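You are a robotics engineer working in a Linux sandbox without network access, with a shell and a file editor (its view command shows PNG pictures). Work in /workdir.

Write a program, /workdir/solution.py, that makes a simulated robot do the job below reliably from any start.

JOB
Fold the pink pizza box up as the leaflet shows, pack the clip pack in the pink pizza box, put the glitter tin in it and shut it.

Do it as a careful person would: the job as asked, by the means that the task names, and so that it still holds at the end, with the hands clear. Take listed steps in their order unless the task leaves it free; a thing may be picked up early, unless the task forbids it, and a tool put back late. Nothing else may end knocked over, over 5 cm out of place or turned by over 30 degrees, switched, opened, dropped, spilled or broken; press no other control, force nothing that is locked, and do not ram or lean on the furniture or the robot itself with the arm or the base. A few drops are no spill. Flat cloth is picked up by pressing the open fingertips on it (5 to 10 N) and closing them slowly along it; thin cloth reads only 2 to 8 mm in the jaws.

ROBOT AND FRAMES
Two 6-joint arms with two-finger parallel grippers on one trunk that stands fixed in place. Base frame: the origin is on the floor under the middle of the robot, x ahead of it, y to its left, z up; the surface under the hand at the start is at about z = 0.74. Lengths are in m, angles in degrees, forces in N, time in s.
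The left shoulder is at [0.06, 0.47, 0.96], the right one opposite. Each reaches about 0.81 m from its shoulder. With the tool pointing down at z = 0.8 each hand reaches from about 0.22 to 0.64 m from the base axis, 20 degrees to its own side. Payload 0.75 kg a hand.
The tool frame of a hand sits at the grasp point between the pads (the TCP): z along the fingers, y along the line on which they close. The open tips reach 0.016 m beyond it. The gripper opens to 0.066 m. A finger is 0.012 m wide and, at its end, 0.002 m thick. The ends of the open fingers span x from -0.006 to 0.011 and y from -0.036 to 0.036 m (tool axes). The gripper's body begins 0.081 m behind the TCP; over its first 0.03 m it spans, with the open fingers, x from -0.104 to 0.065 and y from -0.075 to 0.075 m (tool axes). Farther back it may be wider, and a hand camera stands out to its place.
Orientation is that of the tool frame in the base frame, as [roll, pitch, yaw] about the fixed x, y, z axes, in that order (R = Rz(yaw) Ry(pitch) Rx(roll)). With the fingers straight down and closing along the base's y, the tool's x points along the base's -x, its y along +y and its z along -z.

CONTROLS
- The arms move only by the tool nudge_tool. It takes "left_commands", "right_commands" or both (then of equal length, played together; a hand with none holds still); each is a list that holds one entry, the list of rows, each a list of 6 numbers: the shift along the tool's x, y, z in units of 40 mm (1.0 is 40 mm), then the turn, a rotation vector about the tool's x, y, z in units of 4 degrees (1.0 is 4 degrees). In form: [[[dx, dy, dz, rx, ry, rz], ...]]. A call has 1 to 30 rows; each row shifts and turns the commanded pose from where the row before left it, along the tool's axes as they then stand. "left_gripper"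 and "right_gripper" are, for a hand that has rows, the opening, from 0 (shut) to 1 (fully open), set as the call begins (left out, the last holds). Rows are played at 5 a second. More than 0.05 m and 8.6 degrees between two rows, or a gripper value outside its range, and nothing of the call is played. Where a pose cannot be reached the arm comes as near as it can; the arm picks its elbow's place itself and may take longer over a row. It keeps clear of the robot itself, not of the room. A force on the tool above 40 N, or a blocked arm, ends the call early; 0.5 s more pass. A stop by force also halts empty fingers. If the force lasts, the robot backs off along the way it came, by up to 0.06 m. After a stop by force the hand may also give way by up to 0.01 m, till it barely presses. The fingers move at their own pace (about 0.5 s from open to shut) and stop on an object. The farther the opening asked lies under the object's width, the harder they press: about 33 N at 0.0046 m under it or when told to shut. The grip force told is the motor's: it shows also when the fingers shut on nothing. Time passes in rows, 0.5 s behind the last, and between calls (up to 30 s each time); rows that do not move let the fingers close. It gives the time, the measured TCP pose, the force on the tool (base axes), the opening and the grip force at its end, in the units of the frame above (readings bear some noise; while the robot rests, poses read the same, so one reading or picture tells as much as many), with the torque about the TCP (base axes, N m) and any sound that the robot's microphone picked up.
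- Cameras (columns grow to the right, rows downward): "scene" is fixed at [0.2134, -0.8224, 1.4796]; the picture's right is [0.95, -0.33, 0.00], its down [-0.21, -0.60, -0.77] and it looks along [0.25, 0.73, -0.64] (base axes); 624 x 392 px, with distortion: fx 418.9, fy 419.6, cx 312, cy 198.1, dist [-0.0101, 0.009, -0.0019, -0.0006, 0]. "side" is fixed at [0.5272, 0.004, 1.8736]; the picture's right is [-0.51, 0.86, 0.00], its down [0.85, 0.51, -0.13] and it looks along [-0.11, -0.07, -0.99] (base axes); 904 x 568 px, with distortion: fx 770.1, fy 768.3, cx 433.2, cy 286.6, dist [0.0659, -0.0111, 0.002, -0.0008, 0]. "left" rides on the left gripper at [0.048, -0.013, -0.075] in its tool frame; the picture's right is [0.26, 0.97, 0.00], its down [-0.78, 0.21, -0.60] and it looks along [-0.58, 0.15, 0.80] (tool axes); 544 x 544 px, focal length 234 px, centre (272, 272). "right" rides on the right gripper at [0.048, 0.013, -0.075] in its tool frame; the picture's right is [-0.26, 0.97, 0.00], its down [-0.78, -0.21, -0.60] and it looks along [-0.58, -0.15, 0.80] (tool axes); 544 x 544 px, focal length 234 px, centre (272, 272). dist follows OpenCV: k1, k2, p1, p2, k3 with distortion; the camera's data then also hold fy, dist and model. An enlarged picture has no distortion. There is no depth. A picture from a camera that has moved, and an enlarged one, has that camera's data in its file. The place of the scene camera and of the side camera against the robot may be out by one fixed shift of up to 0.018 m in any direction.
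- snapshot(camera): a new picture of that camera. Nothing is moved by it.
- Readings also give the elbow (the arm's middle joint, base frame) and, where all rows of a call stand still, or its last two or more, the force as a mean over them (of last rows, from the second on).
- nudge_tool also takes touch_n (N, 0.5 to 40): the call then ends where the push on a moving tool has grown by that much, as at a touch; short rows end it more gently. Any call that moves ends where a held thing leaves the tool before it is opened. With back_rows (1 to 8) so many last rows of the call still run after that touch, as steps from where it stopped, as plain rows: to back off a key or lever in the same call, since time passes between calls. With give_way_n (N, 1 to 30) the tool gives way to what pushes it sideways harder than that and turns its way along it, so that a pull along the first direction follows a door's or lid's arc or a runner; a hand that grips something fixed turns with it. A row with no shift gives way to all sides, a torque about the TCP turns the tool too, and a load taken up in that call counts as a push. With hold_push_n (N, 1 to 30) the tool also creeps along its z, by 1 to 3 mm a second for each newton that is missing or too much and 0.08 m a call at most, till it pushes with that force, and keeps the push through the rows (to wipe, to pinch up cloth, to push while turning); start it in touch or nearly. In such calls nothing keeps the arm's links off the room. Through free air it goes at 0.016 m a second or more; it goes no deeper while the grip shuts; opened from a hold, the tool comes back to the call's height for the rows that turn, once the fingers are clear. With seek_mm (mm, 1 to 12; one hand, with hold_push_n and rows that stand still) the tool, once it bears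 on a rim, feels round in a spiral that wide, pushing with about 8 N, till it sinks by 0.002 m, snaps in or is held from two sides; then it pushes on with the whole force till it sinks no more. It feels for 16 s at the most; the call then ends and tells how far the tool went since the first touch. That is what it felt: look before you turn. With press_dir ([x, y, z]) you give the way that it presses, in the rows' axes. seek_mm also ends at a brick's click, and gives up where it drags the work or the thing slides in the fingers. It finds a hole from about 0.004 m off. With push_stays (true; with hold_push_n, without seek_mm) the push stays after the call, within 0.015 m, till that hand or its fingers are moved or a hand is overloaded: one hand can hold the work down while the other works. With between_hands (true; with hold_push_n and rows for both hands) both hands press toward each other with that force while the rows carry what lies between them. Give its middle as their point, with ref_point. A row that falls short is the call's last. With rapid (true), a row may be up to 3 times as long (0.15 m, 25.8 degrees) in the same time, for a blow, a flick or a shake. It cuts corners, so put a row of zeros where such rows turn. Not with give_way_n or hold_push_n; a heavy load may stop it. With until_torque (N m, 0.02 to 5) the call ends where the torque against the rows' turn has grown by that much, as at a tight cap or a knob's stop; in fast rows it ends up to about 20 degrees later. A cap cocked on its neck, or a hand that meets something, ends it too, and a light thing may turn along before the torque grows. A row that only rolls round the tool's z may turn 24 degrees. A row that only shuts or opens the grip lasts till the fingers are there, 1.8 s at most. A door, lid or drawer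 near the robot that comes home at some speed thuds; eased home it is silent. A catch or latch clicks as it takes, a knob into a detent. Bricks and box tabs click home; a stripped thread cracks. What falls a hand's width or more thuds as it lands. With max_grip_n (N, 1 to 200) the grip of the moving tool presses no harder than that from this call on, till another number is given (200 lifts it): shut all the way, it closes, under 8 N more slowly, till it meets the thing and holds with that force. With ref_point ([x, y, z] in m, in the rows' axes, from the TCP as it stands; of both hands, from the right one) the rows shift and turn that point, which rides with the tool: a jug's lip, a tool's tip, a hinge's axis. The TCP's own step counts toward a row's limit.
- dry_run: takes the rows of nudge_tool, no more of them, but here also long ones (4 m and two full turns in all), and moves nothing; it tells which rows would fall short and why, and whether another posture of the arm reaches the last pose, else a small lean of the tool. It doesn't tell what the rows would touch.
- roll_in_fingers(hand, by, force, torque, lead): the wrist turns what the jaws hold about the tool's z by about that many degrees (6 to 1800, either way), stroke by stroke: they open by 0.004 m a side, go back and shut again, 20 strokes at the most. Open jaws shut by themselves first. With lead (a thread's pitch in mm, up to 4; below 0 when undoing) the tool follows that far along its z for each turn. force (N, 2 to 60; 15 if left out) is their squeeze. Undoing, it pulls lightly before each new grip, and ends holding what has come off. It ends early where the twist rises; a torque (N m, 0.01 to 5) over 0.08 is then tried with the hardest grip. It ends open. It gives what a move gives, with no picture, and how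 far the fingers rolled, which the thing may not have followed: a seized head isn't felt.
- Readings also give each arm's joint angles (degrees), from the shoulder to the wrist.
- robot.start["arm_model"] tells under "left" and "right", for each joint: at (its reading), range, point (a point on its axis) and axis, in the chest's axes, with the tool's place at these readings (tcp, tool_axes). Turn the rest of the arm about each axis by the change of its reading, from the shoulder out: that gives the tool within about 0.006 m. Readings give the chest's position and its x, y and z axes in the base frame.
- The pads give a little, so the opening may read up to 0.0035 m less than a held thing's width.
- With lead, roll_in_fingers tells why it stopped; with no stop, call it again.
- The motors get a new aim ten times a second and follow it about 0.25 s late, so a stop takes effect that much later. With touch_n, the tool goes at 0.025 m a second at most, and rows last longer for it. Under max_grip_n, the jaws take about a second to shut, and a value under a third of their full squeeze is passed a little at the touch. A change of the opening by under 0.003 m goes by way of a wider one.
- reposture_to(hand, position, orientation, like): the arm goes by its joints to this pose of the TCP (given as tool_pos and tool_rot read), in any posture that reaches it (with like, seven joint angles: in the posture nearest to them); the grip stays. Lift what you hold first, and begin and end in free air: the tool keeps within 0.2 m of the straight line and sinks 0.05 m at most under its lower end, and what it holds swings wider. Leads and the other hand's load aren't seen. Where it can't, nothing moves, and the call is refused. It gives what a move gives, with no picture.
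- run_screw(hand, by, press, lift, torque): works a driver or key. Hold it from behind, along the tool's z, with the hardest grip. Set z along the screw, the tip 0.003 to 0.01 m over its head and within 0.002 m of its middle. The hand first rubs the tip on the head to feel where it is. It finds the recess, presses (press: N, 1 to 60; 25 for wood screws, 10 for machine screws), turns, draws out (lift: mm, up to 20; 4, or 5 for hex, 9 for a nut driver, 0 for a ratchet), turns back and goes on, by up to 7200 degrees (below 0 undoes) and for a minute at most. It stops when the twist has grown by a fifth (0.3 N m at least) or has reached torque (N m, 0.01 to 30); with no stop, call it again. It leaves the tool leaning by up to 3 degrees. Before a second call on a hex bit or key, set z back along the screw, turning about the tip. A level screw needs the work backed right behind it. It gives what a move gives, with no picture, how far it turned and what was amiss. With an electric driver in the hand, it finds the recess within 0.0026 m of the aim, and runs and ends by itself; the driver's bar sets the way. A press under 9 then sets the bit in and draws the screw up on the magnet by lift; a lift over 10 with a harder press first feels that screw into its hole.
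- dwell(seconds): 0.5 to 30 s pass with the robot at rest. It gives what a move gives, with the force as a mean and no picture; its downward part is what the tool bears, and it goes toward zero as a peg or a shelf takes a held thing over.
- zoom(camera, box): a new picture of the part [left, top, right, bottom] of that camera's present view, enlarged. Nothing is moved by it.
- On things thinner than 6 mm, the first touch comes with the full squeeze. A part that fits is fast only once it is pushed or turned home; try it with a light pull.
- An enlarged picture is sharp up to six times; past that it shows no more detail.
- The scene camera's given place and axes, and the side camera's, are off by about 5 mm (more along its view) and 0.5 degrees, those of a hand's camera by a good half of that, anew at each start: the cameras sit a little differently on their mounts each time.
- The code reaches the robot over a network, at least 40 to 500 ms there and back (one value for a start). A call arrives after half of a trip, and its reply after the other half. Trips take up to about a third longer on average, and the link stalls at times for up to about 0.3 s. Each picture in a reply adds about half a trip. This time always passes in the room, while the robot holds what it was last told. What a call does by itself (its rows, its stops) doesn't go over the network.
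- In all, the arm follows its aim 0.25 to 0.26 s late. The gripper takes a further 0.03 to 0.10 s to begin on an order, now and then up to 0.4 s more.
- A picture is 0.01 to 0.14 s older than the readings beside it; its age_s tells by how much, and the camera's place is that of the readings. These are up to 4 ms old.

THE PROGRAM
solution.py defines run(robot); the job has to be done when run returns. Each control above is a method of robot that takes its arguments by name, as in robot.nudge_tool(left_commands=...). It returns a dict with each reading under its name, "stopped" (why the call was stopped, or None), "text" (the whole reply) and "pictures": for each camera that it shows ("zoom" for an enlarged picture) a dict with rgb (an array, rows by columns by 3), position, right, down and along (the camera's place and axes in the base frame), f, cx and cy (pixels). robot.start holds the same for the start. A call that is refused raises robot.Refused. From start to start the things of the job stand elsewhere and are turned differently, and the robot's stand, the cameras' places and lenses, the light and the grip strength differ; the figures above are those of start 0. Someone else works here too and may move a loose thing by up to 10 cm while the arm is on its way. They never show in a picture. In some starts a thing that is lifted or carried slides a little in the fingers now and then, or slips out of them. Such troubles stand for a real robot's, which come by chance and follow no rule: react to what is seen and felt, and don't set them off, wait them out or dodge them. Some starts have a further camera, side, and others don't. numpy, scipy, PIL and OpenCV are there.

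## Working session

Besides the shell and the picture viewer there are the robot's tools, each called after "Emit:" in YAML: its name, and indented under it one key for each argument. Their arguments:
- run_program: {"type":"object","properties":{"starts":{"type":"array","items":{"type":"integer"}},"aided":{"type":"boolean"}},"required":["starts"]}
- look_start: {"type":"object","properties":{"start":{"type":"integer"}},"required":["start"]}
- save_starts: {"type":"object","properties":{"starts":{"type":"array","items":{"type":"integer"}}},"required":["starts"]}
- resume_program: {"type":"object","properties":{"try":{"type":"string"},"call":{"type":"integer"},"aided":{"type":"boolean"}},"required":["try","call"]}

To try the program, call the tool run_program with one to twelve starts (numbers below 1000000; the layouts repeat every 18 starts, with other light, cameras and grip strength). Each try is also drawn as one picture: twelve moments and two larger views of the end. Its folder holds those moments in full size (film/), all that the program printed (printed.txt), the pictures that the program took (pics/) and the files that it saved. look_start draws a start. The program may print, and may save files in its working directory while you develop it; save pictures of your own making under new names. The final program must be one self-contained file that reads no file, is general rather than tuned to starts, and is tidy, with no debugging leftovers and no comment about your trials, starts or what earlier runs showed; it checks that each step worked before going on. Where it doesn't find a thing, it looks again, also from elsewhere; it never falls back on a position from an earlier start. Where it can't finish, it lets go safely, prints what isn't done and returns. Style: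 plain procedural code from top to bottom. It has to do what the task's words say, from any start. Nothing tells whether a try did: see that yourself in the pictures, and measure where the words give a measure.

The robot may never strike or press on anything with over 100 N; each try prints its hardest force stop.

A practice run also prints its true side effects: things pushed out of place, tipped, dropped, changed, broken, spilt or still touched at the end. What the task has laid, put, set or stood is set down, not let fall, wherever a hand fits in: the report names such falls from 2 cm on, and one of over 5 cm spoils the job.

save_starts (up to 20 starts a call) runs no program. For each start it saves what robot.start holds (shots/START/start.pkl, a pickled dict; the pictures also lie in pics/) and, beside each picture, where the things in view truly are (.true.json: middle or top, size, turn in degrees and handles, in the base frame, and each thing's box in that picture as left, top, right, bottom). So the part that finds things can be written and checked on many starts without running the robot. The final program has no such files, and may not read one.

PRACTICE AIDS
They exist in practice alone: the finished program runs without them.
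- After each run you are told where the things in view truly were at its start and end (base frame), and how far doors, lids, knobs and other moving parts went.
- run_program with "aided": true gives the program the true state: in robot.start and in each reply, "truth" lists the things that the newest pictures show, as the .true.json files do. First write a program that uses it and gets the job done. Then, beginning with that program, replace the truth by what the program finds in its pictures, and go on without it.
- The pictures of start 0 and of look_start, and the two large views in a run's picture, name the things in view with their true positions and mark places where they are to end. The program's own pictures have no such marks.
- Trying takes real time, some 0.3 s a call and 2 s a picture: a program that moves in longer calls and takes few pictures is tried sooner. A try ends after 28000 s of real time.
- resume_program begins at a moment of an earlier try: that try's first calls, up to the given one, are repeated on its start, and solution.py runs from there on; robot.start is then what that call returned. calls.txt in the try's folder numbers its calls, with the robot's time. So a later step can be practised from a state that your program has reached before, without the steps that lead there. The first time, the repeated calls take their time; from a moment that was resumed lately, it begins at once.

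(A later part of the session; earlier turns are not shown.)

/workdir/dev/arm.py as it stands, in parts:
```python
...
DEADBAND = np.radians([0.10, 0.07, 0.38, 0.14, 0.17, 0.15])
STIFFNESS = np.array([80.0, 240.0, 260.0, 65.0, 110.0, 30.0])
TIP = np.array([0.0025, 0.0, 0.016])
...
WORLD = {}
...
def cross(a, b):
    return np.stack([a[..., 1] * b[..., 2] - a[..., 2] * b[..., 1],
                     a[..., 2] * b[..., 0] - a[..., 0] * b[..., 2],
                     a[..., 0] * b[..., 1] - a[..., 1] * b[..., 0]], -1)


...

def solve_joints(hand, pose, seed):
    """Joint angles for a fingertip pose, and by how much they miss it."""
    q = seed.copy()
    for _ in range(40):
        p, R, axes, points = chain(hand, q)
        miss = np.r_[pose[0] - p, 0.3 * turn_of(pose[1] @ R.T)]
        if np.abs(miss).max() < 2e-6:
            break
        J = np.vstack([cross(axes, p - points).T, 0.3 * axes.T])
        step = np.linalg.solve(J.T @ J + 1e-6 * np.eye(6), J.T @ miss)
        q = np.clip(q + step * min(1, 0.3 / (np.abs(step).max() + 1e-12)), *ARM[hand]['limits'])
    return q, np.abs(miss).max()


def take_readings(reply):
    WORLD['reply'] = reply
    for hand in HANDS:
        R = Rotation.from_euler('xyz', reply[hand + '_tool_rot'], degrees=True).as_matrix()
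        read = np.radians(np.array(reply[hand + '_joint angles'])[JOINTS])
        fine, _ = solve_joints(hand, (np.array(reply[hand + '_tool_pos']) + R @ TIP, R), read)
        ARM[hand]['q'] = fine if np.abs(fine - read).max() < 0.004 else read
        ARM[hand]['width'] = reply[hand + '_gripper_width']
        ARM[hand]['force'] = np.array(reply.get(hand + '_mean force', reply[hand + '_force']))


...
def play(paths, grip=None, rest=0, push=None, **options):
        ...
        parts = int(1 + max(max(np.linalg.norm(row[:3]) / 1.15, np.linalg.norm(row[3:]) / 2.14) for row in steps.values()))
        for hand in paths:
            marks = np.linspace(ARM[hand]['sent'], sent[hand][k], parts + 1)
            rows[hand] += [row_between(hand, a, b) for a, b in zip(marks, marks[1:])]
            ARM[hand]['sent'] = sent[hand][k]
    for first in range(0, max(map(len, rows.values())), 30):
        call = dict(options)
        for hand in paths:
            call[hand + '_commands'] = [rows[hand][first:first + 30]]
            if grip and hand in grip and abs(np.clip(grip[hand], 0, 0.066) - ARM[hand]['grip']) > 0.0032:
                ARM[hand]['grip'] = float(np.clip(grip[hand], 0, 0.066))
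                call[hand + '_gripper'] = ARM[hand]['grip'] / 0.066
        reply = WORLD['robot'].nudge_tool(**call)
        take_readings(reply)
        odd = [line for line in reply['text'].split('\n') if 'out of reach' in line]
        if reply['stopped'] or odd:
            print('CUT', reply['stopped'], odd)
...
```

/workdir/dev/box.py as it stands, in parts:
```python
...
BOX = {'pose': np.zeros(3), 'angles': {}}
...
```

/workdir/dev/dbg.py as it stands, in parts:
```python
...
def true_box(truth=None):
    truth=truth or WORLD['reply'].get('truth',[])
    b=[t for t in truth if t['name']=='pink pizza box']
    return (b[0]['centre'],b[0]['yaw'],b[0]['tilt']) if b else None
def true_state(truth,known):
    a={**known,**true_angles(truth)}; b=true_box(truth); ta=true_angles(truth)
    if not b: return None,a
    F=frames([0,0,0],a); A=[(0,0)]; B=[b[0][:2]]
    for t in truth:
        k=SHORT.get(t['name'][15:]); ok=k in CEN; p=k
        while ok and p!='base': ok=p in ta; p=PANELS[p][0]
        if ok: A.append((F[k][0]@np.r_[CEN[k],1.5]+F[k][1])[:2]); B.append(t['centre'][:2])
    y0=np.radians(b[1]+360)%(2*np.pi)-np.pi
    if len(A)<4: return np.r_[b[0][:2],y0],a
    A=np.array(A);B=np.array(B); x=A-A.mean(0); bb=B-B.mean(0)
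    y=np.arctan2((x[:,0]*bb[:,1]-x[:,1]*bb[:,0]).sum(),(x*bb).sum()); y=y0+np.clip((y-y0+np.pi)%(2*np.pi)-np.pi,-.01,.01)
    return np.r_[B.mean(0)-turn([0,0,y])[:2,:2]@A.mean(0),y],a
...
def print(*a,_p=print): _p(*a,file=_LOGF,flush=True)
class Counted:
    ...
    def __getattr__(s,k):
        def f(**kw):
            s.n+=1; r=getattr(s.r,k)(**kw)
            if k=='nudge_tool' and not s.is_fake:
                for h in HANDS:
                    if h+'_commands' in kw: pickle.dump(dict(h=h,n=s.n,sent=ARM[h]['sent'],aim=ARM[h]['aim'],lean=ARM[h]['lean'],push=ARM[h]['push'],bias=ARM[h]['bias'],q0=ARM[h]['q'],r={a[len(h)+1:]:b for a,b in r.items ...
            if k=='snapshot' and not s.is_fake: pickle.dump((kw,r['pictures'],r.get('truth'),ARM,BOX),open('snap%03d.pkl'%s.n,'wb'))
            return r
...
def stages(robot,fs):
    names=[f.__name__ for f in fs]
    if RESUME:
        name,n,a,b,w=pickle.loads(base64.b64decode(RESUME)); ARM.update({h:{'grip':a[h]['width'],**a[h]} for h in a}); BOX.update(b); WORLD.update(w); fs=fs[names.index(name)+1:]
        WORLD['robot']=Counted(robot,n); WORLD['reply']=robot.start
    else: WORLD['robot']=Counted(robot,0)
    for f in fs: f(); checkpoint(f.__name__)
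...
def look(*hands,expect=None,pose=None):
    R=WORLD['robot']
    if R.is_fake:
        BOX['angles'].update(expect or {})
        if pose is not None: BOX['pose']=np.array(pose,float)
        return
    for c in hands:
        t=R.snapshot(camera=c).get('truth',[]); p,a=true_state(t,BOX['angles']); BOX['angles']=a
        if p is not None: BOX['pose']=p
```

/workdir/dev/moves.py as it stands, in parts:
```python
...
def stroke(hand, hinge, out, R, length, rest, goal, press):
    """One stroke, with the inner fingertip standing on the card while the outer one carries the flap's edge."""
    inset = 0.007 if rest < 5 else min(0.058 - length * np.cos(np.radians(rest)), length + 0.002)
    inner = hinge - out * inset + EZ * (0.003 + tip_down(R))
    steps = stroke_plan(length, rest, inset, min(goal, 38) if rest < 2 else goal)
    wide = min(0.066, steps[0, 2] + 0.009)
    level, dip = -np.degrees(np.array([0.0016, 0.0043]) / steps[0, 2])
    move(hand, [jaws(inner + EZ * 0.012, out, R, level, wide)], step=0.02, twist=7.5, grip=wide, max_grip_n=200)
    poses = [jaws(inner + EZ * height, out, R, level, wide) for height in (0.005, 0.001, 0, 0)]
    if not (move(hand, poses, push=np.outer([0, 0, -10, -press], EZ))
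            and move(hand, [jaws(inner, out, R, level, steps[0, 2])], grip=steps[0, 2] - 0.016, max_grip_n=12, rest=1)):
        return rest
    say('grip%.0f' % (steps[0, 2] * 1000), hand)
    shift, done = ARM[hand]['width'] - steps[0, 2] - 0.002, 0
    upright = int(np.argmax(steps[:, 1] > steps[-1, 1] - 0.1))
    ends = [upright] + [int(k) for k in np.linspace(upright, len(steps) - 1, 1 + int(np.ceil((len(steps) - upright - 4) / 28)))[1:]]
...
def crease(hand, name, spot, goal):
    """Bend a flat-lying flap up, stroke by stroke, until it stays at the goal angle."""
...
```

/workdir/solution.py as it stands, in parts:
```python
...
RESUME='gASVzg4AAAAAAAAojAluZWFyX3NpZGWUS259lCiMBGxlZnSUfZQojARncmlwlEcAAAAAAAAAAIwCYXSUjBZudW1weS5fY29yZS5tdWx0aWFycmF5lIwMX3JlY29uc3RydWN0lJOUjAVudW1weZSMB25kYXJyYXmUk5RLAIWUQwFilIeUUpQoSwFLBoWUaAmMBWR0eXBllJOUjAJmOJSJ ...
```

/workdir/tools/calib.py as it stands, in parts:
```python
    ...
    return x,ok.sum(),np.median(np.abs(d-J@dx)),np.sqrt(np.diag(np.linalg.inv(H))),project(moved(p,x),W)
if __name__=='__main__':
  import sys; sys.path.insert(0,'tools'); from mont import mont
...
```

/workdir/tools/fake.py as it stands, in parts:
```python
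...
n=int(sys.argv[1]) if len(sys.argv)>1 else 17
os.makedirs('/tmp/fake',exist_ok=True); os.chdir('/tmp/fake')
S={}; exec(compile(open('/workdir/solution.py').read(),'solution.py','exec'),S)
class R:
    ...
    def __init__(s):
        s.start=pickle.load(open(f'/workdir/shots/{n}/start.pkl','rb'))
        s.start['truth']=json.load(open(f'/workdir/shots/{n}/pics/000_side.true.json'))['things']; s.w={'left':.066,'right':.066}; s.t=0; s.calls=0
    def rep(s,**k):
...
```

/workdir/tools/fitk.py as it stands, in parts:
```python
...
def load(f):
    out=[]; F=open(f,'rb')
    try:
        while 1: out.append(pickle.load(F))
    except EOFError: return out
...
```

```bash
cd /workdir
python3 -c "
import mujoco;print(mujoco.__version__)
import os
for g in ('osmesa','egl'):
    import subprocess;print(g,subprocess.run(['python3','-c','import mujoco;m=mujoco.MjModel.from_xml_string(\"<mujoco/>\");r=mujoco.Renderer(m)'],env={**os.environ,'MUJOCO_GL':g},capture_output=True).stderr[-150:])
"
cat > tools/sim.py <<'E'
# my own rough dynamic stand-in (box + two soft arms) for designing moves offline
import sys,pickle,json,os,time,numpy as np,mujoco,cv2,traceback
from scipy.spatial.transform import Rotation
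n=int(os.environ.get('ST',17)); OUT=os.environ.get('OUT','/tmp/fake'); os.makedirs(OUT,exist_ok=True)
S={}; exec(compile(open(os.environ.get('SOL','/workdir/solution.py')).read(),'solution.py','exec'),S) if os.chdir(OUT) is None else 0
E_=lambda k,d:float(os.environ.get(k,d))
F=lambda v:' '.join('%.6g'%x for x in np.ravel(v))
HANDS=S['HANDS']; PAN=S['PANELS']; K=S['STIFFNESS']
def rect(u0,u1,v0,v1): return [(u0,v0),(u1,v0),(u1,v1),(u0,v1)]
PIECES={k:[v[3]] for k,v in PAN.items()}
PIECES['base']=[rect(-101.5,101.5,-106.5,98),rect(-101.5,101.5,103,106.5),rect(-38,38,98,103),rect(74.5,101.5,98,103),rect(-101.5,-74.5,98,103)]
PIECES['inner']=[[(99,162.4),(96,209.5),(-96,209.5),(-99,162.4)]]+[[(s*73,209.5),(s*71,212.5),(s*41,212.5),(s*39,209.5)] for s in(1,-1)]
def build(start,pose):
    S['set_up'](start); A=S['ARM']; meshes=[]
    def mesh(v): meshes.append('<mesh name="m%d" vertex="%s"/>'%(len(meshes),F(v))); return 'm%d'%(len(meshes)-1)
    def panel(k):
        p,pt,ax,_=PAN[k]; s='<body name="%s"%s>'%(k,'' if p else ' pos="%s" euler="0 0 %f"'%(F([pose[0],pose[1],.74]),pose[2]))
        if p:
            o=np.array(PAN[k][3],float); d=np.abs((o-pt)@[-ax[1],ax[0]]); L=np.ptp((o@np.abs(ax))[d<d.min()+3])
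            s+='<joint name="%s" pos="%s" axis="%s" stiffness="%f" damping="%f" armature="2e-5" range="-1 3.1"/>'%(k,F(np.r_[pt,1.5]/1000),F(np.r_[ax,0]),E_('KH',.22)*L/206,.004*L/206)
        else: s+='<freejoint name="base"/>'
        for o in PIECES[k]:
            o=np.array(o,float); s+='<geom type="mesh" mesh="%s" density="%f" friction="%f" contype="1" conaffinity="7"/>'%(mesh(np.array([[*q,z] for q in o for z in(0,3)])/1000),E_('RHO',160),E_('MU',.35))
        return s+''.join(panel(c) for c in PAN if PAN[c][0]==k)+'</body>'
    arms=''
    for h in HANDS:
        a=A[h]; T=a['tool']; tip=a['tip']; W=lambda v:np.array(v,float)*[1,1,-1]/1000@T.T+tip
        for j in range(6):
            arms+='<body name="%s%d" gravcomp="1"><inertial pos="%s" mass="%f" diaginertia=".002 .002 .002"/><joint name="%s%d" pos="%s" axis="%s" frictionloss="%f" damping="%f" armature=".03" solreffriction=".004 1" solimpfriction=".99 .999 .001"/>'%(h,j,F(a['points'][min(j+1,5)]),.6,h,j,F(a['points'][j]),F(a['axes'][j]),K[j]*np.radians([.1,.55,.38,.14,.17,.15][j]),K[j]*.07)
        for x,y,z in(((-30,25),(-76,76),(88,117)),((25,62),(-28,28),(88,112)),((-125,-45),(-27,27),(110,155)),((-45,32),(-32,32),(117,216))):
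            arms+='<geom name="%sbody%d" type="mesh" mesh="%s" mass="0" contype="%d" conaffinity="%d"/>'%(h,len(meshes),mesh(W([(i,j,k) for i in x for j in y for k in z])),*((2,4) if h=='left' else (4,2)))
        for s in(1,-1):
            v=[(x,s*y,b) for b,xs,ys in((0,(-5,5),(0,2)),(47,(-23,14.5),(5,21)),(70,(-31,24),(7,26)),(90,(-31,24),(9,26))) for x in xs for y in ys]
            arms+='<body name="%sf%d" gravcomp="1"><joint name="%sf%d" type="slide" axis="%s" range="0 .033" damping="40" armature=".2"/><geom type="mesh" mesh="%s" mass=".04" friction="%f" condim="4" contype="%d" conaffinity="%d"/></body>'%(h,s,h,s,F(T[:,1]*s),mesh(W(v)),E_('MUF',1),*((2,4) if h=='left' else (4,2)))
        arms+='</body>'*6
    body=panel('base')
    xml='''<mujoco><compiler angle="radian"/><option timestep=".001" integrator="implicitfast" cone="elliptic" impratio="10"><flag multiccd="enable"/></option>
    <default><geom solref=".003 1" solimp=".98 .999 .0005"/></default><asset>%s</asset><worldbody><geom name="table" type="plane" size="2 2 1" pos="0 0 .74" friction="%f" contype="7" conaffinity="7"/>%s%s</worldbody>
    <equality>%s</equality><actuator>%s</actuator></mujoco>'''%(''.join(meshes),E_('MU',.35),body,arms,''.join('<joint joint1="%sf1" joint2="%sf-1" solref=".003 1"/>'%(h,h) for h in HANDS),
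      ''.join(''.join('<position joint="%s%d" kp="%f"/>'%(h,j,K[j]) for j in range(6))+'<position joint="%sf1" kp="28000" forcerange="-66 66"/>'%h for h in HANDS))
    return mujoco.MjModel.from_xml_string(xml)
class R:
    class Refused(Exception): pass
    def __init__(s):
        s.start=pickle.load(open(f'/workdir/shots/{n}/start.pkl','rb')); s.start['truth']=json.load(open(f'/workdir/shots/{n}/pics/000_side.true.json'))['things']
        s.m=m=build(s,S['true_state'](s.start['truth'],{})[0]); s.d=d=mujoco.MjData(m); s.calls=0; s.film=[]; s.hits={}
        s.qa={h:[m.joint(h+str(j)).qposadr[0] for j in range(6)] for h in HANDS}; s.hq={k:m.joint(k).qposadr[0] for k in PAN if k!='base'}; s.ha=np.array(list(s.hq.values()))
        s.cmd={h:S['ARM'][h]['q'].copy() for h in HANDS}; s.grip={h:.033 for h in HANDS}; s.locked=False
        for i,h in enumerate(HANDS):
            d.qpos[s.qa[h]]=d.ctrl[7*i:7*i+6]=s.cmd[h]-S['ARM'][h]['at']; d.joint(h+'f1').qpos=d.joint(h+'f-1').qpos=d.ctrl[7*i+6]=.033
        mujoco.mj_forward(m,d)
    def put(s,pose,angles,locked=False):
        d=s.d; d.qpos[:7]=[pose[0],pose[1],.74,np.cos(pose[2]/2),0,0,np.sin(pose[2]/2)]
        for k,v in angles.items():
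            v=np.broadcast_to(v,2); d.qpos[s.hq[k]]=np.radians(v[0]); s.m.qpos_spring[s.hq[k]]=np.radians(v[1])
        if locked: s.lock()
        mujoco.mj_forward(s.m,d); s.run({},.3); S['BOX']['pose'],S['BOX']['angles']=s.state()
    def lock(s):
        s.locked=True
        for k in('front','top','inner'): s.m.joint(k).range=np.radians([89.5,90.5]); s.m.jnt_solref[s.m.joint(k).id]=[.003,1]; s.m.jnt_solimp[s.m.joint(k).id,:2]=[.99,.999]
    def state(s):
        M=s.d.body('base').xmat.reshape(3,3); return np.r_[s.d.qpos[:2],np.arctan2(M[1,0],M[0,0])],{k:np.degrees(s.d.qpos[i]) for k,i in s.hq.items()}
    def q(s,h): return s.d.qpos[s.qa[h]]+S['ARM'][h]['at']
    def sag(s,h,q):
        p,_,axes,points=S['chain'](h,q); w=np.zeros(6)
        for mass,c,j in((.8,(points[1]+points[2])/2,2),(.7,(points[2]+points[4])/2,3),(.9,.65*points[4]+.35*p,3)): w[1:j]+=S['cross'](axes,c-points)[1:j,2]*mass*-9.8
        return np.radians(.13)*w
    def force(s,h):
        p,_,axes,points=S['chain'](h,s.q(h)); i=7*HANDS.index(h)
        return -np.linalg.lstsq(np.vstack([S['cross'](axes,p-points).T,axes.T]).T,s.d.actuator_force[i:i+6],rcond=1e-3)[0][:3]
    def run(s,paths,T,dt=.2):
        m,d=s.m,s.d; P={h:np.array([q+s.sag(h,q)-S['ARM'][h]['at'] for q in p]) for h,p in paths.items()}
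        for k in range(int(T/.01)):
            t=k*.01
            for i,h in enumerate(HANDS):
                if h in P:
                    x=np.clip((t-.17)/dt,0,len(P[h])-1-1e-9); j=int(x); d.ctrl[7*i:7*i+6]=P[h][j]+(P[h][j+1]-P[h][j])*(x-j)
                if t>.07: d.ctrl[7*i+6]+=np.clip(s.grip[h]-d.ctrl[7*i+6],-1,1).clip(*(np.array([-1,1])*(.00066 if m.actuator_forcerange[7*i+6,1]>65 else .00033)))
            mujoco.mj_step(m,d,10); a=d.qpos[s.ha]; r=m.qpos_spring[s.ha]; m.qpos_spring[s.ha]=np.minimum(np.maximum(r,.58*(a-.244)),a+.244+.5*np.abs(r))
            if k%10==0:
                f=np.zeros(6)
                for i in range(d.ncon):
                    g=[m.geom(x).name or m.body(m.geom_bodyid[x]).name for x in d.contact[i].geom]
                    if any('body' in x for x in g) or all(x[:4] in('left','righ') for x in g): s.hits.setdefault(' x '.join(g),round(d.time))
                for h in P:
                    f=np.linalg.norm(s.force(h))
                    if f>40 and f>s.hits.get('F%s t%d'%(h,d.time),0): s.hits['F%s t%d'%(h,d.time)]=round(f)
                a=s.state()[1]
                if not s.locked and max(abs(a['front']-90),abs(a['front']+a['top']+a['inner']-270))<3.5: s.lock(); s.hits['click']=round(d.time)
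                if k%20==0: s.film.append((d.time,d.qpos.copy()))
    def rep(s):
        r=dict(s.start); r.update(stopped=None,text='',time=s.d.time); s.calls+=1; pose,a=s.state(); LONG={v:k for k,v in S['SHORT'].items()}; M=s.d.body('base').xmat.reshape(3,3)
        r['truth']=[dict(name='pink pizza box',centre=[*pose[:2],s.d.qpos[2]+.0015],yaw=np.degrees(pose[2])+180,tilt=int(np.degrees(np.arccos(min(1,M[2,2])))))]+[dict(name='pink pizza box '+LONG[k],now=v) for k,v in a.items()]
        for h in HANDS:
            q=s.q(h); p,M=S['chain'](h,q)[:2]
            r[h+'_tool_pos']=p-M@S['TIP']; r[h+'_tool_rot']=Rotation.from_matrix(M).as_euler('xyz',degrees=True); r[h+'_joint angles']=np.insert(np.degrees(q),2,0); r[h+'_gripper_width']=2*s.d.joint(h+'f1').qpos[0]; r[h+'_force']=s.force(h)
        return r
    def reposture_to(s,hand,position,orientation,like):
        q=np.radians(np.delete(like,2)); T=.6+np.abs(q-s.cmd[hand]).max(); u=np.linspace(0,1,20); s.run({hand:[s.cmd[hand]+(q-s.cmd[hand])*x*x*(3-2*x) for x in u]},T+.7,T/19); s.cmd[hand]=q; return s.rep()
    def nudge_tool(s,**k):
        paths={}
        for i,h in enumerate(HANDS):
            if h+'_commands' in k:
                a=np.array(k[h+'_commands'][0]); assert (np.linalg.norm(a[:,:3],axis=1)*.04).max()<.05 and (np.linalg.norm(a[:,3:],axis=1)*4).max()<8.6
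                q=s.cmd[h]; p,M=S['chain'](h,q)[:2]; p=p-M@S['TIP']; paths[h]=[q]
                for row in a:
                    p=p+M@row[:3]*.04; M=M@S['turn'](np.radians(row[3:]*4)); q,miss=S['solve_joints'](h,(p+M@S['TIP'],M),q); paths[h].append(q)
                    if abs(q[4])<.06: s.hits['singular '+h]=round(s.d.time)
                s.cmd[h]=q
                if h+'_gripper' in k: s.grip[h]=k[h+'_gripper']*.033-(.003 if k[h+'_gripper']==0 else 0); s.d.ctrl[7*i+6]=np.clip(s.d.ctrl[7*i+6],s.d.joint(h+'f1').qpos[0]-.002,1)
                if 'max_grip_n' in k: g=2*min(33,k['max_grip_n']); s.m.actuator_forcerange[7*i+6]=[-g,66 if g>65 else 65]
        s.run(paths,len(a)*.2+.7); return s.rep()
    def dwell(s,seconds): s.run({},seconds); return s.rep()
    def snapshot(s,camera): return {'pictures':{camera:s.start['pictures'][camera]}}
    def zoom(s,camera,box): return {'pictures':{'zoom':s.start['pictures'][camera]}}
if __name__=='__main__':
    r=R(); t=time.time()
    try: S['run'](r)
    except Exception: traceback.print_exc(limit=-3)
    mujoco.mj_saveModel(r.m,'m.mjb'); pickle.dump(r.film,open('film.pkl','wb'))
    print(''.join(l[:int(E_('W',150))].rstrip()+'\n' for l in open('log.txt')),'sim t=%.0f calls=%d real %.0fs'%(r.d.time,r.calls,time.time()-t),r.hits)
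    print(' end',' '.join('%s=%.0f'%(S['ab'](k),v) for k,v in r.state()[1].items() if abs(v)>2))
E
cat > tools/see.py <<'E'
# see.py t0 t1 n [azimuth elevation scale u v]  -> view/a.png
import sys,pickle,numpy as np,mujoco,cv2,os
O=os.environ.get('OUT','/tmp/fake'); m=mujoco.MjModel.from_binary_path(O+'/m.mjb'); d=mujoco.MjData(m); film=pickle.load(open(O+'/film.pkl','rb'))
a=[float(x) for x in sys.argv[1:]]; a+=[0,1,8,180,0,1.5,0,100][len(a):]; az,el=np.radians(a[3:5]); sc=a[5]; T=np.array([f[0] for f in film]); ims=[]
eye=np.array([np.cos(az)*np.cos(el),np.sin(az)*np.cos(el),np.sin(el)]); rt=np.cross([0,0,1],eye); rt/=np.linalg.norm(rt); dn=np.cross(rt,eye); W,H=320,250
for t in np.linspace(a[0],a[1],int(a[2])):
    d.qpos[:]=film[np.abs(T-t).argmin()][1]; mujoco.mj_kinematics(m,d); c=np.r_[d.qpos[:2]+np.array(a[6:8])/1000,.74]
    im=np.full((H,W,3),255,np.uint8); zb=np.full((H,W),-1e9,np.float32); yy,xx=np.mgrid[:H,:W]
    for g in range(1,m.ngeom):
        i=m.geom_dataid[g]; V=m.mesh_vert[m.mesh_vertadr[i]:][:m.mesh_vertnum[i]]@d.geom_xmat[g].reshape(3,3).T+d.geom_xpos[g]-c; name=m.body(m.geom_bodyid[g]).name
        col=np.array((90,90,90) if name[:4]=='left' else (160,110,60) if name[:5]=='right' else (90,200,120) if 'ear ' in name+' ' and ' ' in name and 'wing' not in name else (200,180,255) if name not in('inner','flap') and 'wing' not in name else (90,170,250))
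        P=np.c_[V@rt*1000*sc+W/2,V@dn*1000*sc+H*(.9 if a[4]<10 else .62),V@eye]
        for f in m.mesh_face[m.mesh_faceadr[i]:][:m.mesh_facenum[i]]:
            A=np.c_[P[f,:2],np.ones(3)]
            if abs(np.linalg.det(A))<1e-3: continue
            k=np.zeros((H,W),np.uint8); cv2.fillConvexPoly(k,np.round(P[f,:2]*4).astype(np.int32),1,shift=2); w=np.linalg.solve(A,P[f,2]); z=(w[0]*xx+w[1]*yy+w[2]).clip(P[f,2].min(),P[f,2].max()); ok=(k>0)&(z>zb)
            N=np.cross(V[f[1]]-V[f[0]],V[f[2]]-V[f[0]]); N/=np.linalg.norm(N); im[ok]=col*(.6+.4*abs(N@[.35,.5,.79])); zb[ok]=z[ok]
    im[(np.abs(cv2.Laplacian(zb.clip(-1,1),-1))>.006)]//=2
    cv2.putText(im,'%.1f'%t,(2,14),0,.5,(0,0,0)); im[-1]=im[:,-1]=0; ims.append(im)
ims+=[ims[0]*0]*(-len(ims)%4); cv2.imwrite('/workdir/view/a.png',np.vstack([np.hstack(ims[i:i+4]) for i in range(0,len(ims),4)]))
E
python3 - <<'E'
s=open('/workdir/dev/dbg.py').read()
s=s.replace("""        BOX['angles'].update(expect or {})
        if pose""","""        if hasattr(R.r,'state'): BOX['pose'],BOX['angles']=R.r.state(); return
        BOX['angles'].update(expect or {})
        if pose""")
open('/workdir/dev/dbg.py','w').write(s)
E
cat > s.sh <<'E'
#!/bin/bash
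cd /workdir; O=${OUT:-/tmp/fake}; mkdir -p $O; cat dev/arm.py dev/box.py dev/dbg.py dev/cal0.py dev/moves.py dev/$1.py > $O/sol.py; echo RESUME=None >> $O/sol.py; SOL=$O/sol.py OMP_NUM_THREADS=1 python3 tools/sim.py 2>&1 | tail -${TL:-70}
E
chmod +x s.sh
cat > dev/s1.py <<'E'
def place(): WORLD['robot'].r.put([.42,-.175,0],{})
def far_side(): crease('right','far',-60,69)
def run(robot): stages(robot,[begin,place,far_side])
E
./s.sh s1
```

```text
3.10.0
osmesa b"cker( _p, _p.GL.glGetError )\n                                        ^^^^^^^^^^^^^^^^\nAttributeError: 'NoneType' object has no attribute 'glGetError'\n"
egl b"ATFORM.EGL.eglQueryString\n                         ^^^^^^^^^^^^^^^^^^^^^^^^^^^^^^\nAttributeError: 'NoneType' object has no attribute 'eglQueryString'\n"
CP begin 2
CP place 2
far 0 1 1.0
SEEN    t7 r 96,-64,51 e-6,-4,-9 F-15,-8,3 w66.0  B419,-175,-0
grip56  t11 r 123,-61,2 e0,-1,-1 F21,9,22 w56.5 far=1.0 B420,-174,-0
a38 r33 w55 t13 r 121,-61,17 e4,-1,-2 F19,10,17 w46.6 far=38 B419,-174,-0
ease    t14 r 115,-62,18 e2,-2,1 F14,8,0 w44.3  B412,-175,-0
open    t16 r 125,-62,13 e-1,-2,-1 F-17,-9,16 w65.9 far=14 B412,-174,-0
SEEN    t17 r 135,-61,51 e-0,-1,-3 F-21,-10,2 w66.0  B412,-174,-0
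grip58  t21 r 120,-60,2 e-1,-0,-1 F19,8,23 w57.3 far=15 B412,-174,-0
a62 r40 w54 t23 r 111,-61,18 e1,-1,-2 F10,7,21 w44.1 far=57 B405,-174,-0
ease    t24 r 110,-61,19 e2,-1,0 F14,8,2 w44.1  B404,-175,-0
open    t25 r 121,-61,17 e-0,-1,-0 F-15,-9,15 w65.8 far=25 B402,-175,-1
SEEN    t26 r 135,-60,51 e-0,-2,-3 F-19,-10,2 w66.0  B401,-175,-1
grip58  t30 r 116,-60,2 e-1,-0,-1 F16,7,23 w56.0 far=26 B402,-175,-1
a77 r40 w50 t32 r 108,-60,17 e3,-0,-1 F14,8,19 w41.3 far=68 B394,-175,-1
ease    t33 r 106,-61,18 e2,-1,1 F13,8,2 w42.2 far=64 B391,-175,-1
open    t34 r 118,-62,17 e-0,-2,-0 F-15,-9,16 w65.8 far=31 B389,-176,-1
SEEN    t35 r 134,-60,51 e-0,-2,-3 F-17,-9,2 w66.0  B388,-176,-1
grip58  t39 r 113,-60,2 e-2,-0,-1 F14,7,24 w55.3 far=33 B389,-176,-1
a87 r40 w46 t41 r 103,-61,16 e2,-1,-2 F10,5,22 w35.3 far=79 B378,-176,-1
a114 r40 w26 t42 r 102,-61,16 e8,-1,6 F11,5,26 w32.2 far=84 B378,-176,-1
ease    t43 r 101,-61,16 e3,-1,1 F3,2,10 w33.7  B377,-176,-1
open    t44 r 117,-64,18 e1,-4,-0 F-13,-10,15 w65.7 far=40 B376,-177,-2
SEEN    t46 r 132,-59,52 e-0,-2,-2 F-16,-9,2 w66.0  B376,-177,-2
grip58  t50 r 103,-60,2 e-7,-0,-1 F7,4,28 w42.7 far=57 B377,-177,-2
ease    t51 r 101,-60,2 e-1,-0,-1 F15,8,-2 w42.2  B375,-177,-2
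open    t52 r 97,-60,13 e-15,-0,20 F-51,-25,46 w62.9 far=40 B368,-178,-1
SEEN    t54 r 122,-58,56 e-0,2,2 F15,9,-2 w66.0  B368,-178,-1
grip58  t57 r 102,-60,2 e-8,0,-1 F7,4,28 w42.7 far=58 B369,-177,-1
ease    t58 r 101,-60,2 e-2,-0,-1 F14,8,-2 w42.2  B367,-178,-1
open    t59 r 97,-60,13 e-16,-0,20 F-50,-25,47 w62.8 far=40 B359,-178,-1
SEEN    t61 r 122,-58,56 e-0,2,2 F14,8,-2 w66.0  B359,-178,-1
grip58  t65 r 103,-60,2 e-8,0,-1 F6,4,28 w42.7 far=57 B360,-178,-1
ease    t66 r 101,-60,2 e-1,-0,-1 F14,8,-2 w42.2  B358,-178,-1
open    t67 r 97,-60,13 e-16,-0,20 F-48,-24,47 w62.9 far=40 B351,-179,-1
SEEN    t69 r 122,-58,56 e-0,2,2 F14,8,-2 w66.0  B351,-179,-1
grip58  t72 r 102,-60,2 e-8,0,-1 F6,4,28 w42.7 far=58 B352,-178,-1
ease    t73 r 101,-60,2 e-1,-0,-1 F13,8,-2 w42.2  B350,-179,-1
open    t75 r 97,-60,13 e-16,-0,20 F-47,-24,48 w62.9 far=40 B342,-179,-1
CP far_side 56
 sim t=76 calls=56 real 59s {'Fright t2': 94, 'Fright t3': 92, 'Fright t5': 74, 'Fright t6': 64, 'Fright t7': 84, 'Fright t10': 49, 'Fright t11': 134, 'Fright t12': 122, 'Fright t14': 114, 'Fright t15': 116, 'Fright t16': 124, 'Fright t19': 43, 'Fright t20': 83, 'Fright t21': 154, 'Fright t22': 160, 'Fright t23': 173, 'Fright t24': 131, 'Fright t25': 156, 'Fright t30': 133, 'Fright t31': 163, 'Fright t32': 166, 'Fright t33': 136, 'Fright t34': 140, 'Fright t39': 123, 'Fright t40': 158, 'Fright t43': 159, 'Fright t44': 90, 'Fright t45': 97, 'Fright t50': 120, 'Fright t51': 211, 'Fright t52': 252, 'Fright t53': 75, 'Fright t58': 199, 'Fright t59': 227, 'Fright t60': 178, 'Fright t66': 187, 'Fright t67': 206, 'Fright t68': 112, 'Fright t73': 147, 'Fright t74': 191, 'Fright t75': 145}
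 end far=40
```

```bash
cd /workdir && python3 - <<'E'
s=open('tools/sim.py').read()
s=s.replace('timestep=".001"','timestep=".002" iterations="8" ls_iterations="8" tolerance="1e-6"').replace('solref=".003 1"','solref=".005 1"').replace("mujoco.mj_step(m,d,10)","mujoco.mj_step(m,d,5)").replace('solreffriction=".004 1"','solreffriction=".005 1"').replace("[.003,1]","[.005,1]")
s=s.replace("s.d.actuator_force[i:i+6],rcond","s.d.actuator_force[i:i+6]-.07*K*s.d.qvel[np.array(s.qa[h])-1],rcond").replace("E_('MUF',1)","E_('MUF',.8)")
s=s.replace("""                for h in P:
                    f=np.linalg.norm(s.force(h))
                    if f>40 and f>s.hits.get('F%s t%d'%(h,d.time),0): s.hits['F%s t%d'%(h,d.time)]=round(f)
""","")
open('tools/sim.py','w').write(s)
E
./s.sh s1 | tail -22; cd /tmp/fake; SOL=/tmp/fake/sol.py python3 -m cProfile -s tottime /workdir/tools/sim.py | grep -A6 tottime
```

```text
Traceback (most recent call last):
  File "solution.py", line 584, in stroke
    poses = [jaws(inner + EZ * height, out, R, level, wide) for height in (0.005, 0.001, 0, 0)]
  File "solution.py", line 267, in move
    return play({hand: line(hand, poses, step, twist)}, None if grip is None else {hand: grip}, rest,
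                       ~~~~^^^^^^^^^^^^^^^^^^^^^^^^^^
  File "solution.py", line 205, in line
    raise GiveUp('the %s hand cannot reach %s' % (hand, np.round(p2, 3)))
GiveUp: the right hand cannot reach [ 0.7 -0.4  0.8]
CP begin 2
CP place 2
far 0 1 1.0
SEEN    t7 r -70,-28,51 e-3,-6,-9 F-5,-9,3 w66.1 back=1.9 ffe=2.6 front=-2.2 lid=2.2 nbe=2.1 nfe=-1.2 B587,-268,-34 z11 tilt3
 sim t=7 calls=3 real 3s {}
 end front=-2 lid=2 ffe=3 nbe=2
   ncalls  tottime  percall  cumtime  percall filename:lineno(function)
      693    1.496    0.002    1.496    0.002 {built-in method mujoco._functions.mj_step}
      5/0    0.933    0.187    0.000          sim.py:61(state)
     1043    0.196    0.000    0.337    0.000 solution.py:43(chain)
    73/38    0.103    0.001    0.698    0.018 {built-in method _imp.exec_dynamic}
     6753    0.103    0.000    0.103    0.000 {Rodrigues}
      964    0.101    0.000    0.321    0.000 solution.py:24(turn_of)Traceback (most recent call last):
  File "solution.py", line 584, in stroke
    poses = [jaws(inner + EZ * height, out, R, level, wide) for height in (0.005, 0.001, 0, 0)]
  File "solution.py", line 267, in move
    return play({hand: line(hand, poses, step, twist)}, None if grip is None else {hand: grip}, rest,
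                       ~~~~^^^^^^^^^^^^^^^^^^^^^^^^^^
  File "solution.py", line 205, in line
    raise GiveUp('the %s hand cannot reach %s' % (hand, np.round(p2, 3)))
GiveUp: the right hand cannot reach [ 0.7 -0.4  0.8]
```

```bash
cd /workdir && sed -i 's/ iterations="8" ls_iterations="8" tolerance="1e-6"/ tolerance="1e-7"/; s/armature="2e-5"/armature="1e-4"/' tools/sim.py && ./s.sh s1 | tail -24;  sed -i 's/ cone="elliptic" impratio="10"/ impratio="10"/' tools/sim.py && ./s.sh s1 | tail -24
```

```text
CP begin 2
CP place 2
far 0 1 1.0
SEEN    t7 r 96,-64,51 e-6,-4,-9 F-15,-8,3 w66.0  B419,-175,-0
grip56  t11 r 123,-61,2 e1,-1,-1 F22,9,22 w56.0 far=1.7 B421,-174,-0
a38 r33 w55 t13 r 120,-61,17 e4,-1,-2 F18,10,17 w45.7 far=38 B418,-174,-0
ease    t14 r 115,-62,18 e2,-2,2 F14,8,1 w43.4  B412,-175,-0
open    t16 r 125,-62,13 e-1,-2,-1 F-17,-9,16 w65.9 far=14 B412,-174,-0
SEEN    t17 r 135,-61,51 e-0,-1,-3 F-21,-10,2 w66.0  B412,-174,-0
grip58  t21 r 120,-60,2 e-0,-0,-1 F19,8,22 w56.7 far=15 B413,-174,-0
a62 r40 w53 t23 r 113,-60,18 e3,-0,-2 F16,9,17 w43.4 far=59 B407,-174,-1
ease    t24 r 110,-61,19 e2,-1,1 F14,8,2 w43.2  B404,-175,-1
open    t25 r 121,-61,17 e-0,-1,-0 F-15,-9,15 w65.8 far=26 B402,-175,-1
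SEEN    t26 r 134,-60,51 e-0,-2,-3 F-19,-10,2 w66.0  B402,-175,-1
grip58  t30 r 116,-60,2 e-1,-0,-1 F16,7,23 w55.4 far=28 B403,-175,-1
a79 r40 w49 t32 r 108,-61,16 e3,-1,-2 F15,9,17 w37.9 far=74 B395,-175,-1
ease    t33 r 106,-61,17 e4,-1,0 F14,8,4 w38.3  B393,-175,-1
open    t34 r 119,-62,17 e1,-2,-0 F-13,-9,15 w65.7 far=35 B391,-176,-1
SEEN    t35 r 133,-60,51 e-0,-2,-3 F-17,-9,2 w66.0  B390,-176,-1
grip58  t39 r 107,-60,2 e-6,0,-2 F9,5,27 w42.7 far=53 B392,-176,-1
ease    t40 r 104,-60,2 e-1,-0,-1 F15,8,-2 w42.2  B389,-176,-1
open    t41 r 108,-59,12 e-8,1,19 F-47,-22,39 w63.6 far=35 B382,-176,-1
 sim t=41 calls=29 real 16s {}
 end far=35
    return play({hand: line(hand, poses, step, twist)}, None if grip is None else {hand: grip}, rest,
                       ~~~~^^^^^^^^^^^^^^^^^^^^^^^^^^
  File "solution.py", line 205, in line
    raise GiveUp('the %s hand cannot reach %s' % (hand, np.round(p2, 3)))
GiveUp: the right hand cannot reach [ 0.5 -0.2  0.7]
CP begin 2
CP place 2
far 0 1 1.0
SEEN    t7 r 96,-64,51 e-6,-4,-9 F-15,-8,3 w66.0  B419,-175,0
grip56  t11 r 124,-61,2 e1,-1,-1 F18,7,22 w49.8 far=1.1 B418,-175,0
a38 r33 w55 t13 r 115,-63,15 e1,-3,-2 F4,2,24 w39.3 far=-0.0 B410,-177,0
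ease    t14 r 111,-63,15 e0,-3,0 F12,7,1 w40.0  B408,-177,0
open    t16 r 125,-59,13 e-1,1,-1 F-15,-7,15 w65.9  B408,-175,0
SEEN    t17 r 138,-62,51 e-1,-1,-3 F-21,-10,2 w66.0  B408,-175,0
grip56  t21 r 124,-60,2 e1,-0,-1 F17,7,22 w49.9 far=2.5 B406,-175,0
a38 r33 w55 t23 r 114,-62,15 e0,-2,-2 F8,5,23 w39.2 far=0.0 B398,-177,1
ease    t24 r 112,-62,15 e1,-2,0 F12,7,0 w39.9  B396,-178,1
open    t25 r 125,-59,13 e-1,1,-1 F-16,-8,15 w65.9  B396,-175,1
SEEN    t27 r 138,-61,51 e-1,-1,-3 F-19,-9,2 w66.0  B396,-176,1
grip56  t31 r 124,-60,2 e1,-0,-1 F14,6,22 w46.8 far=1.1 B393,-176,1
ease    t32 r 118,-62,2 e-0,-2,-1 F18,8,-1 w40.2 far=0.0 B383,-178,1
open    t33 r 127,-57,10 e2,3,16 F-42,-18,29 w64.8  B382,-178,1
 sim t=33 calls=22 real 12s {}
 end 
```

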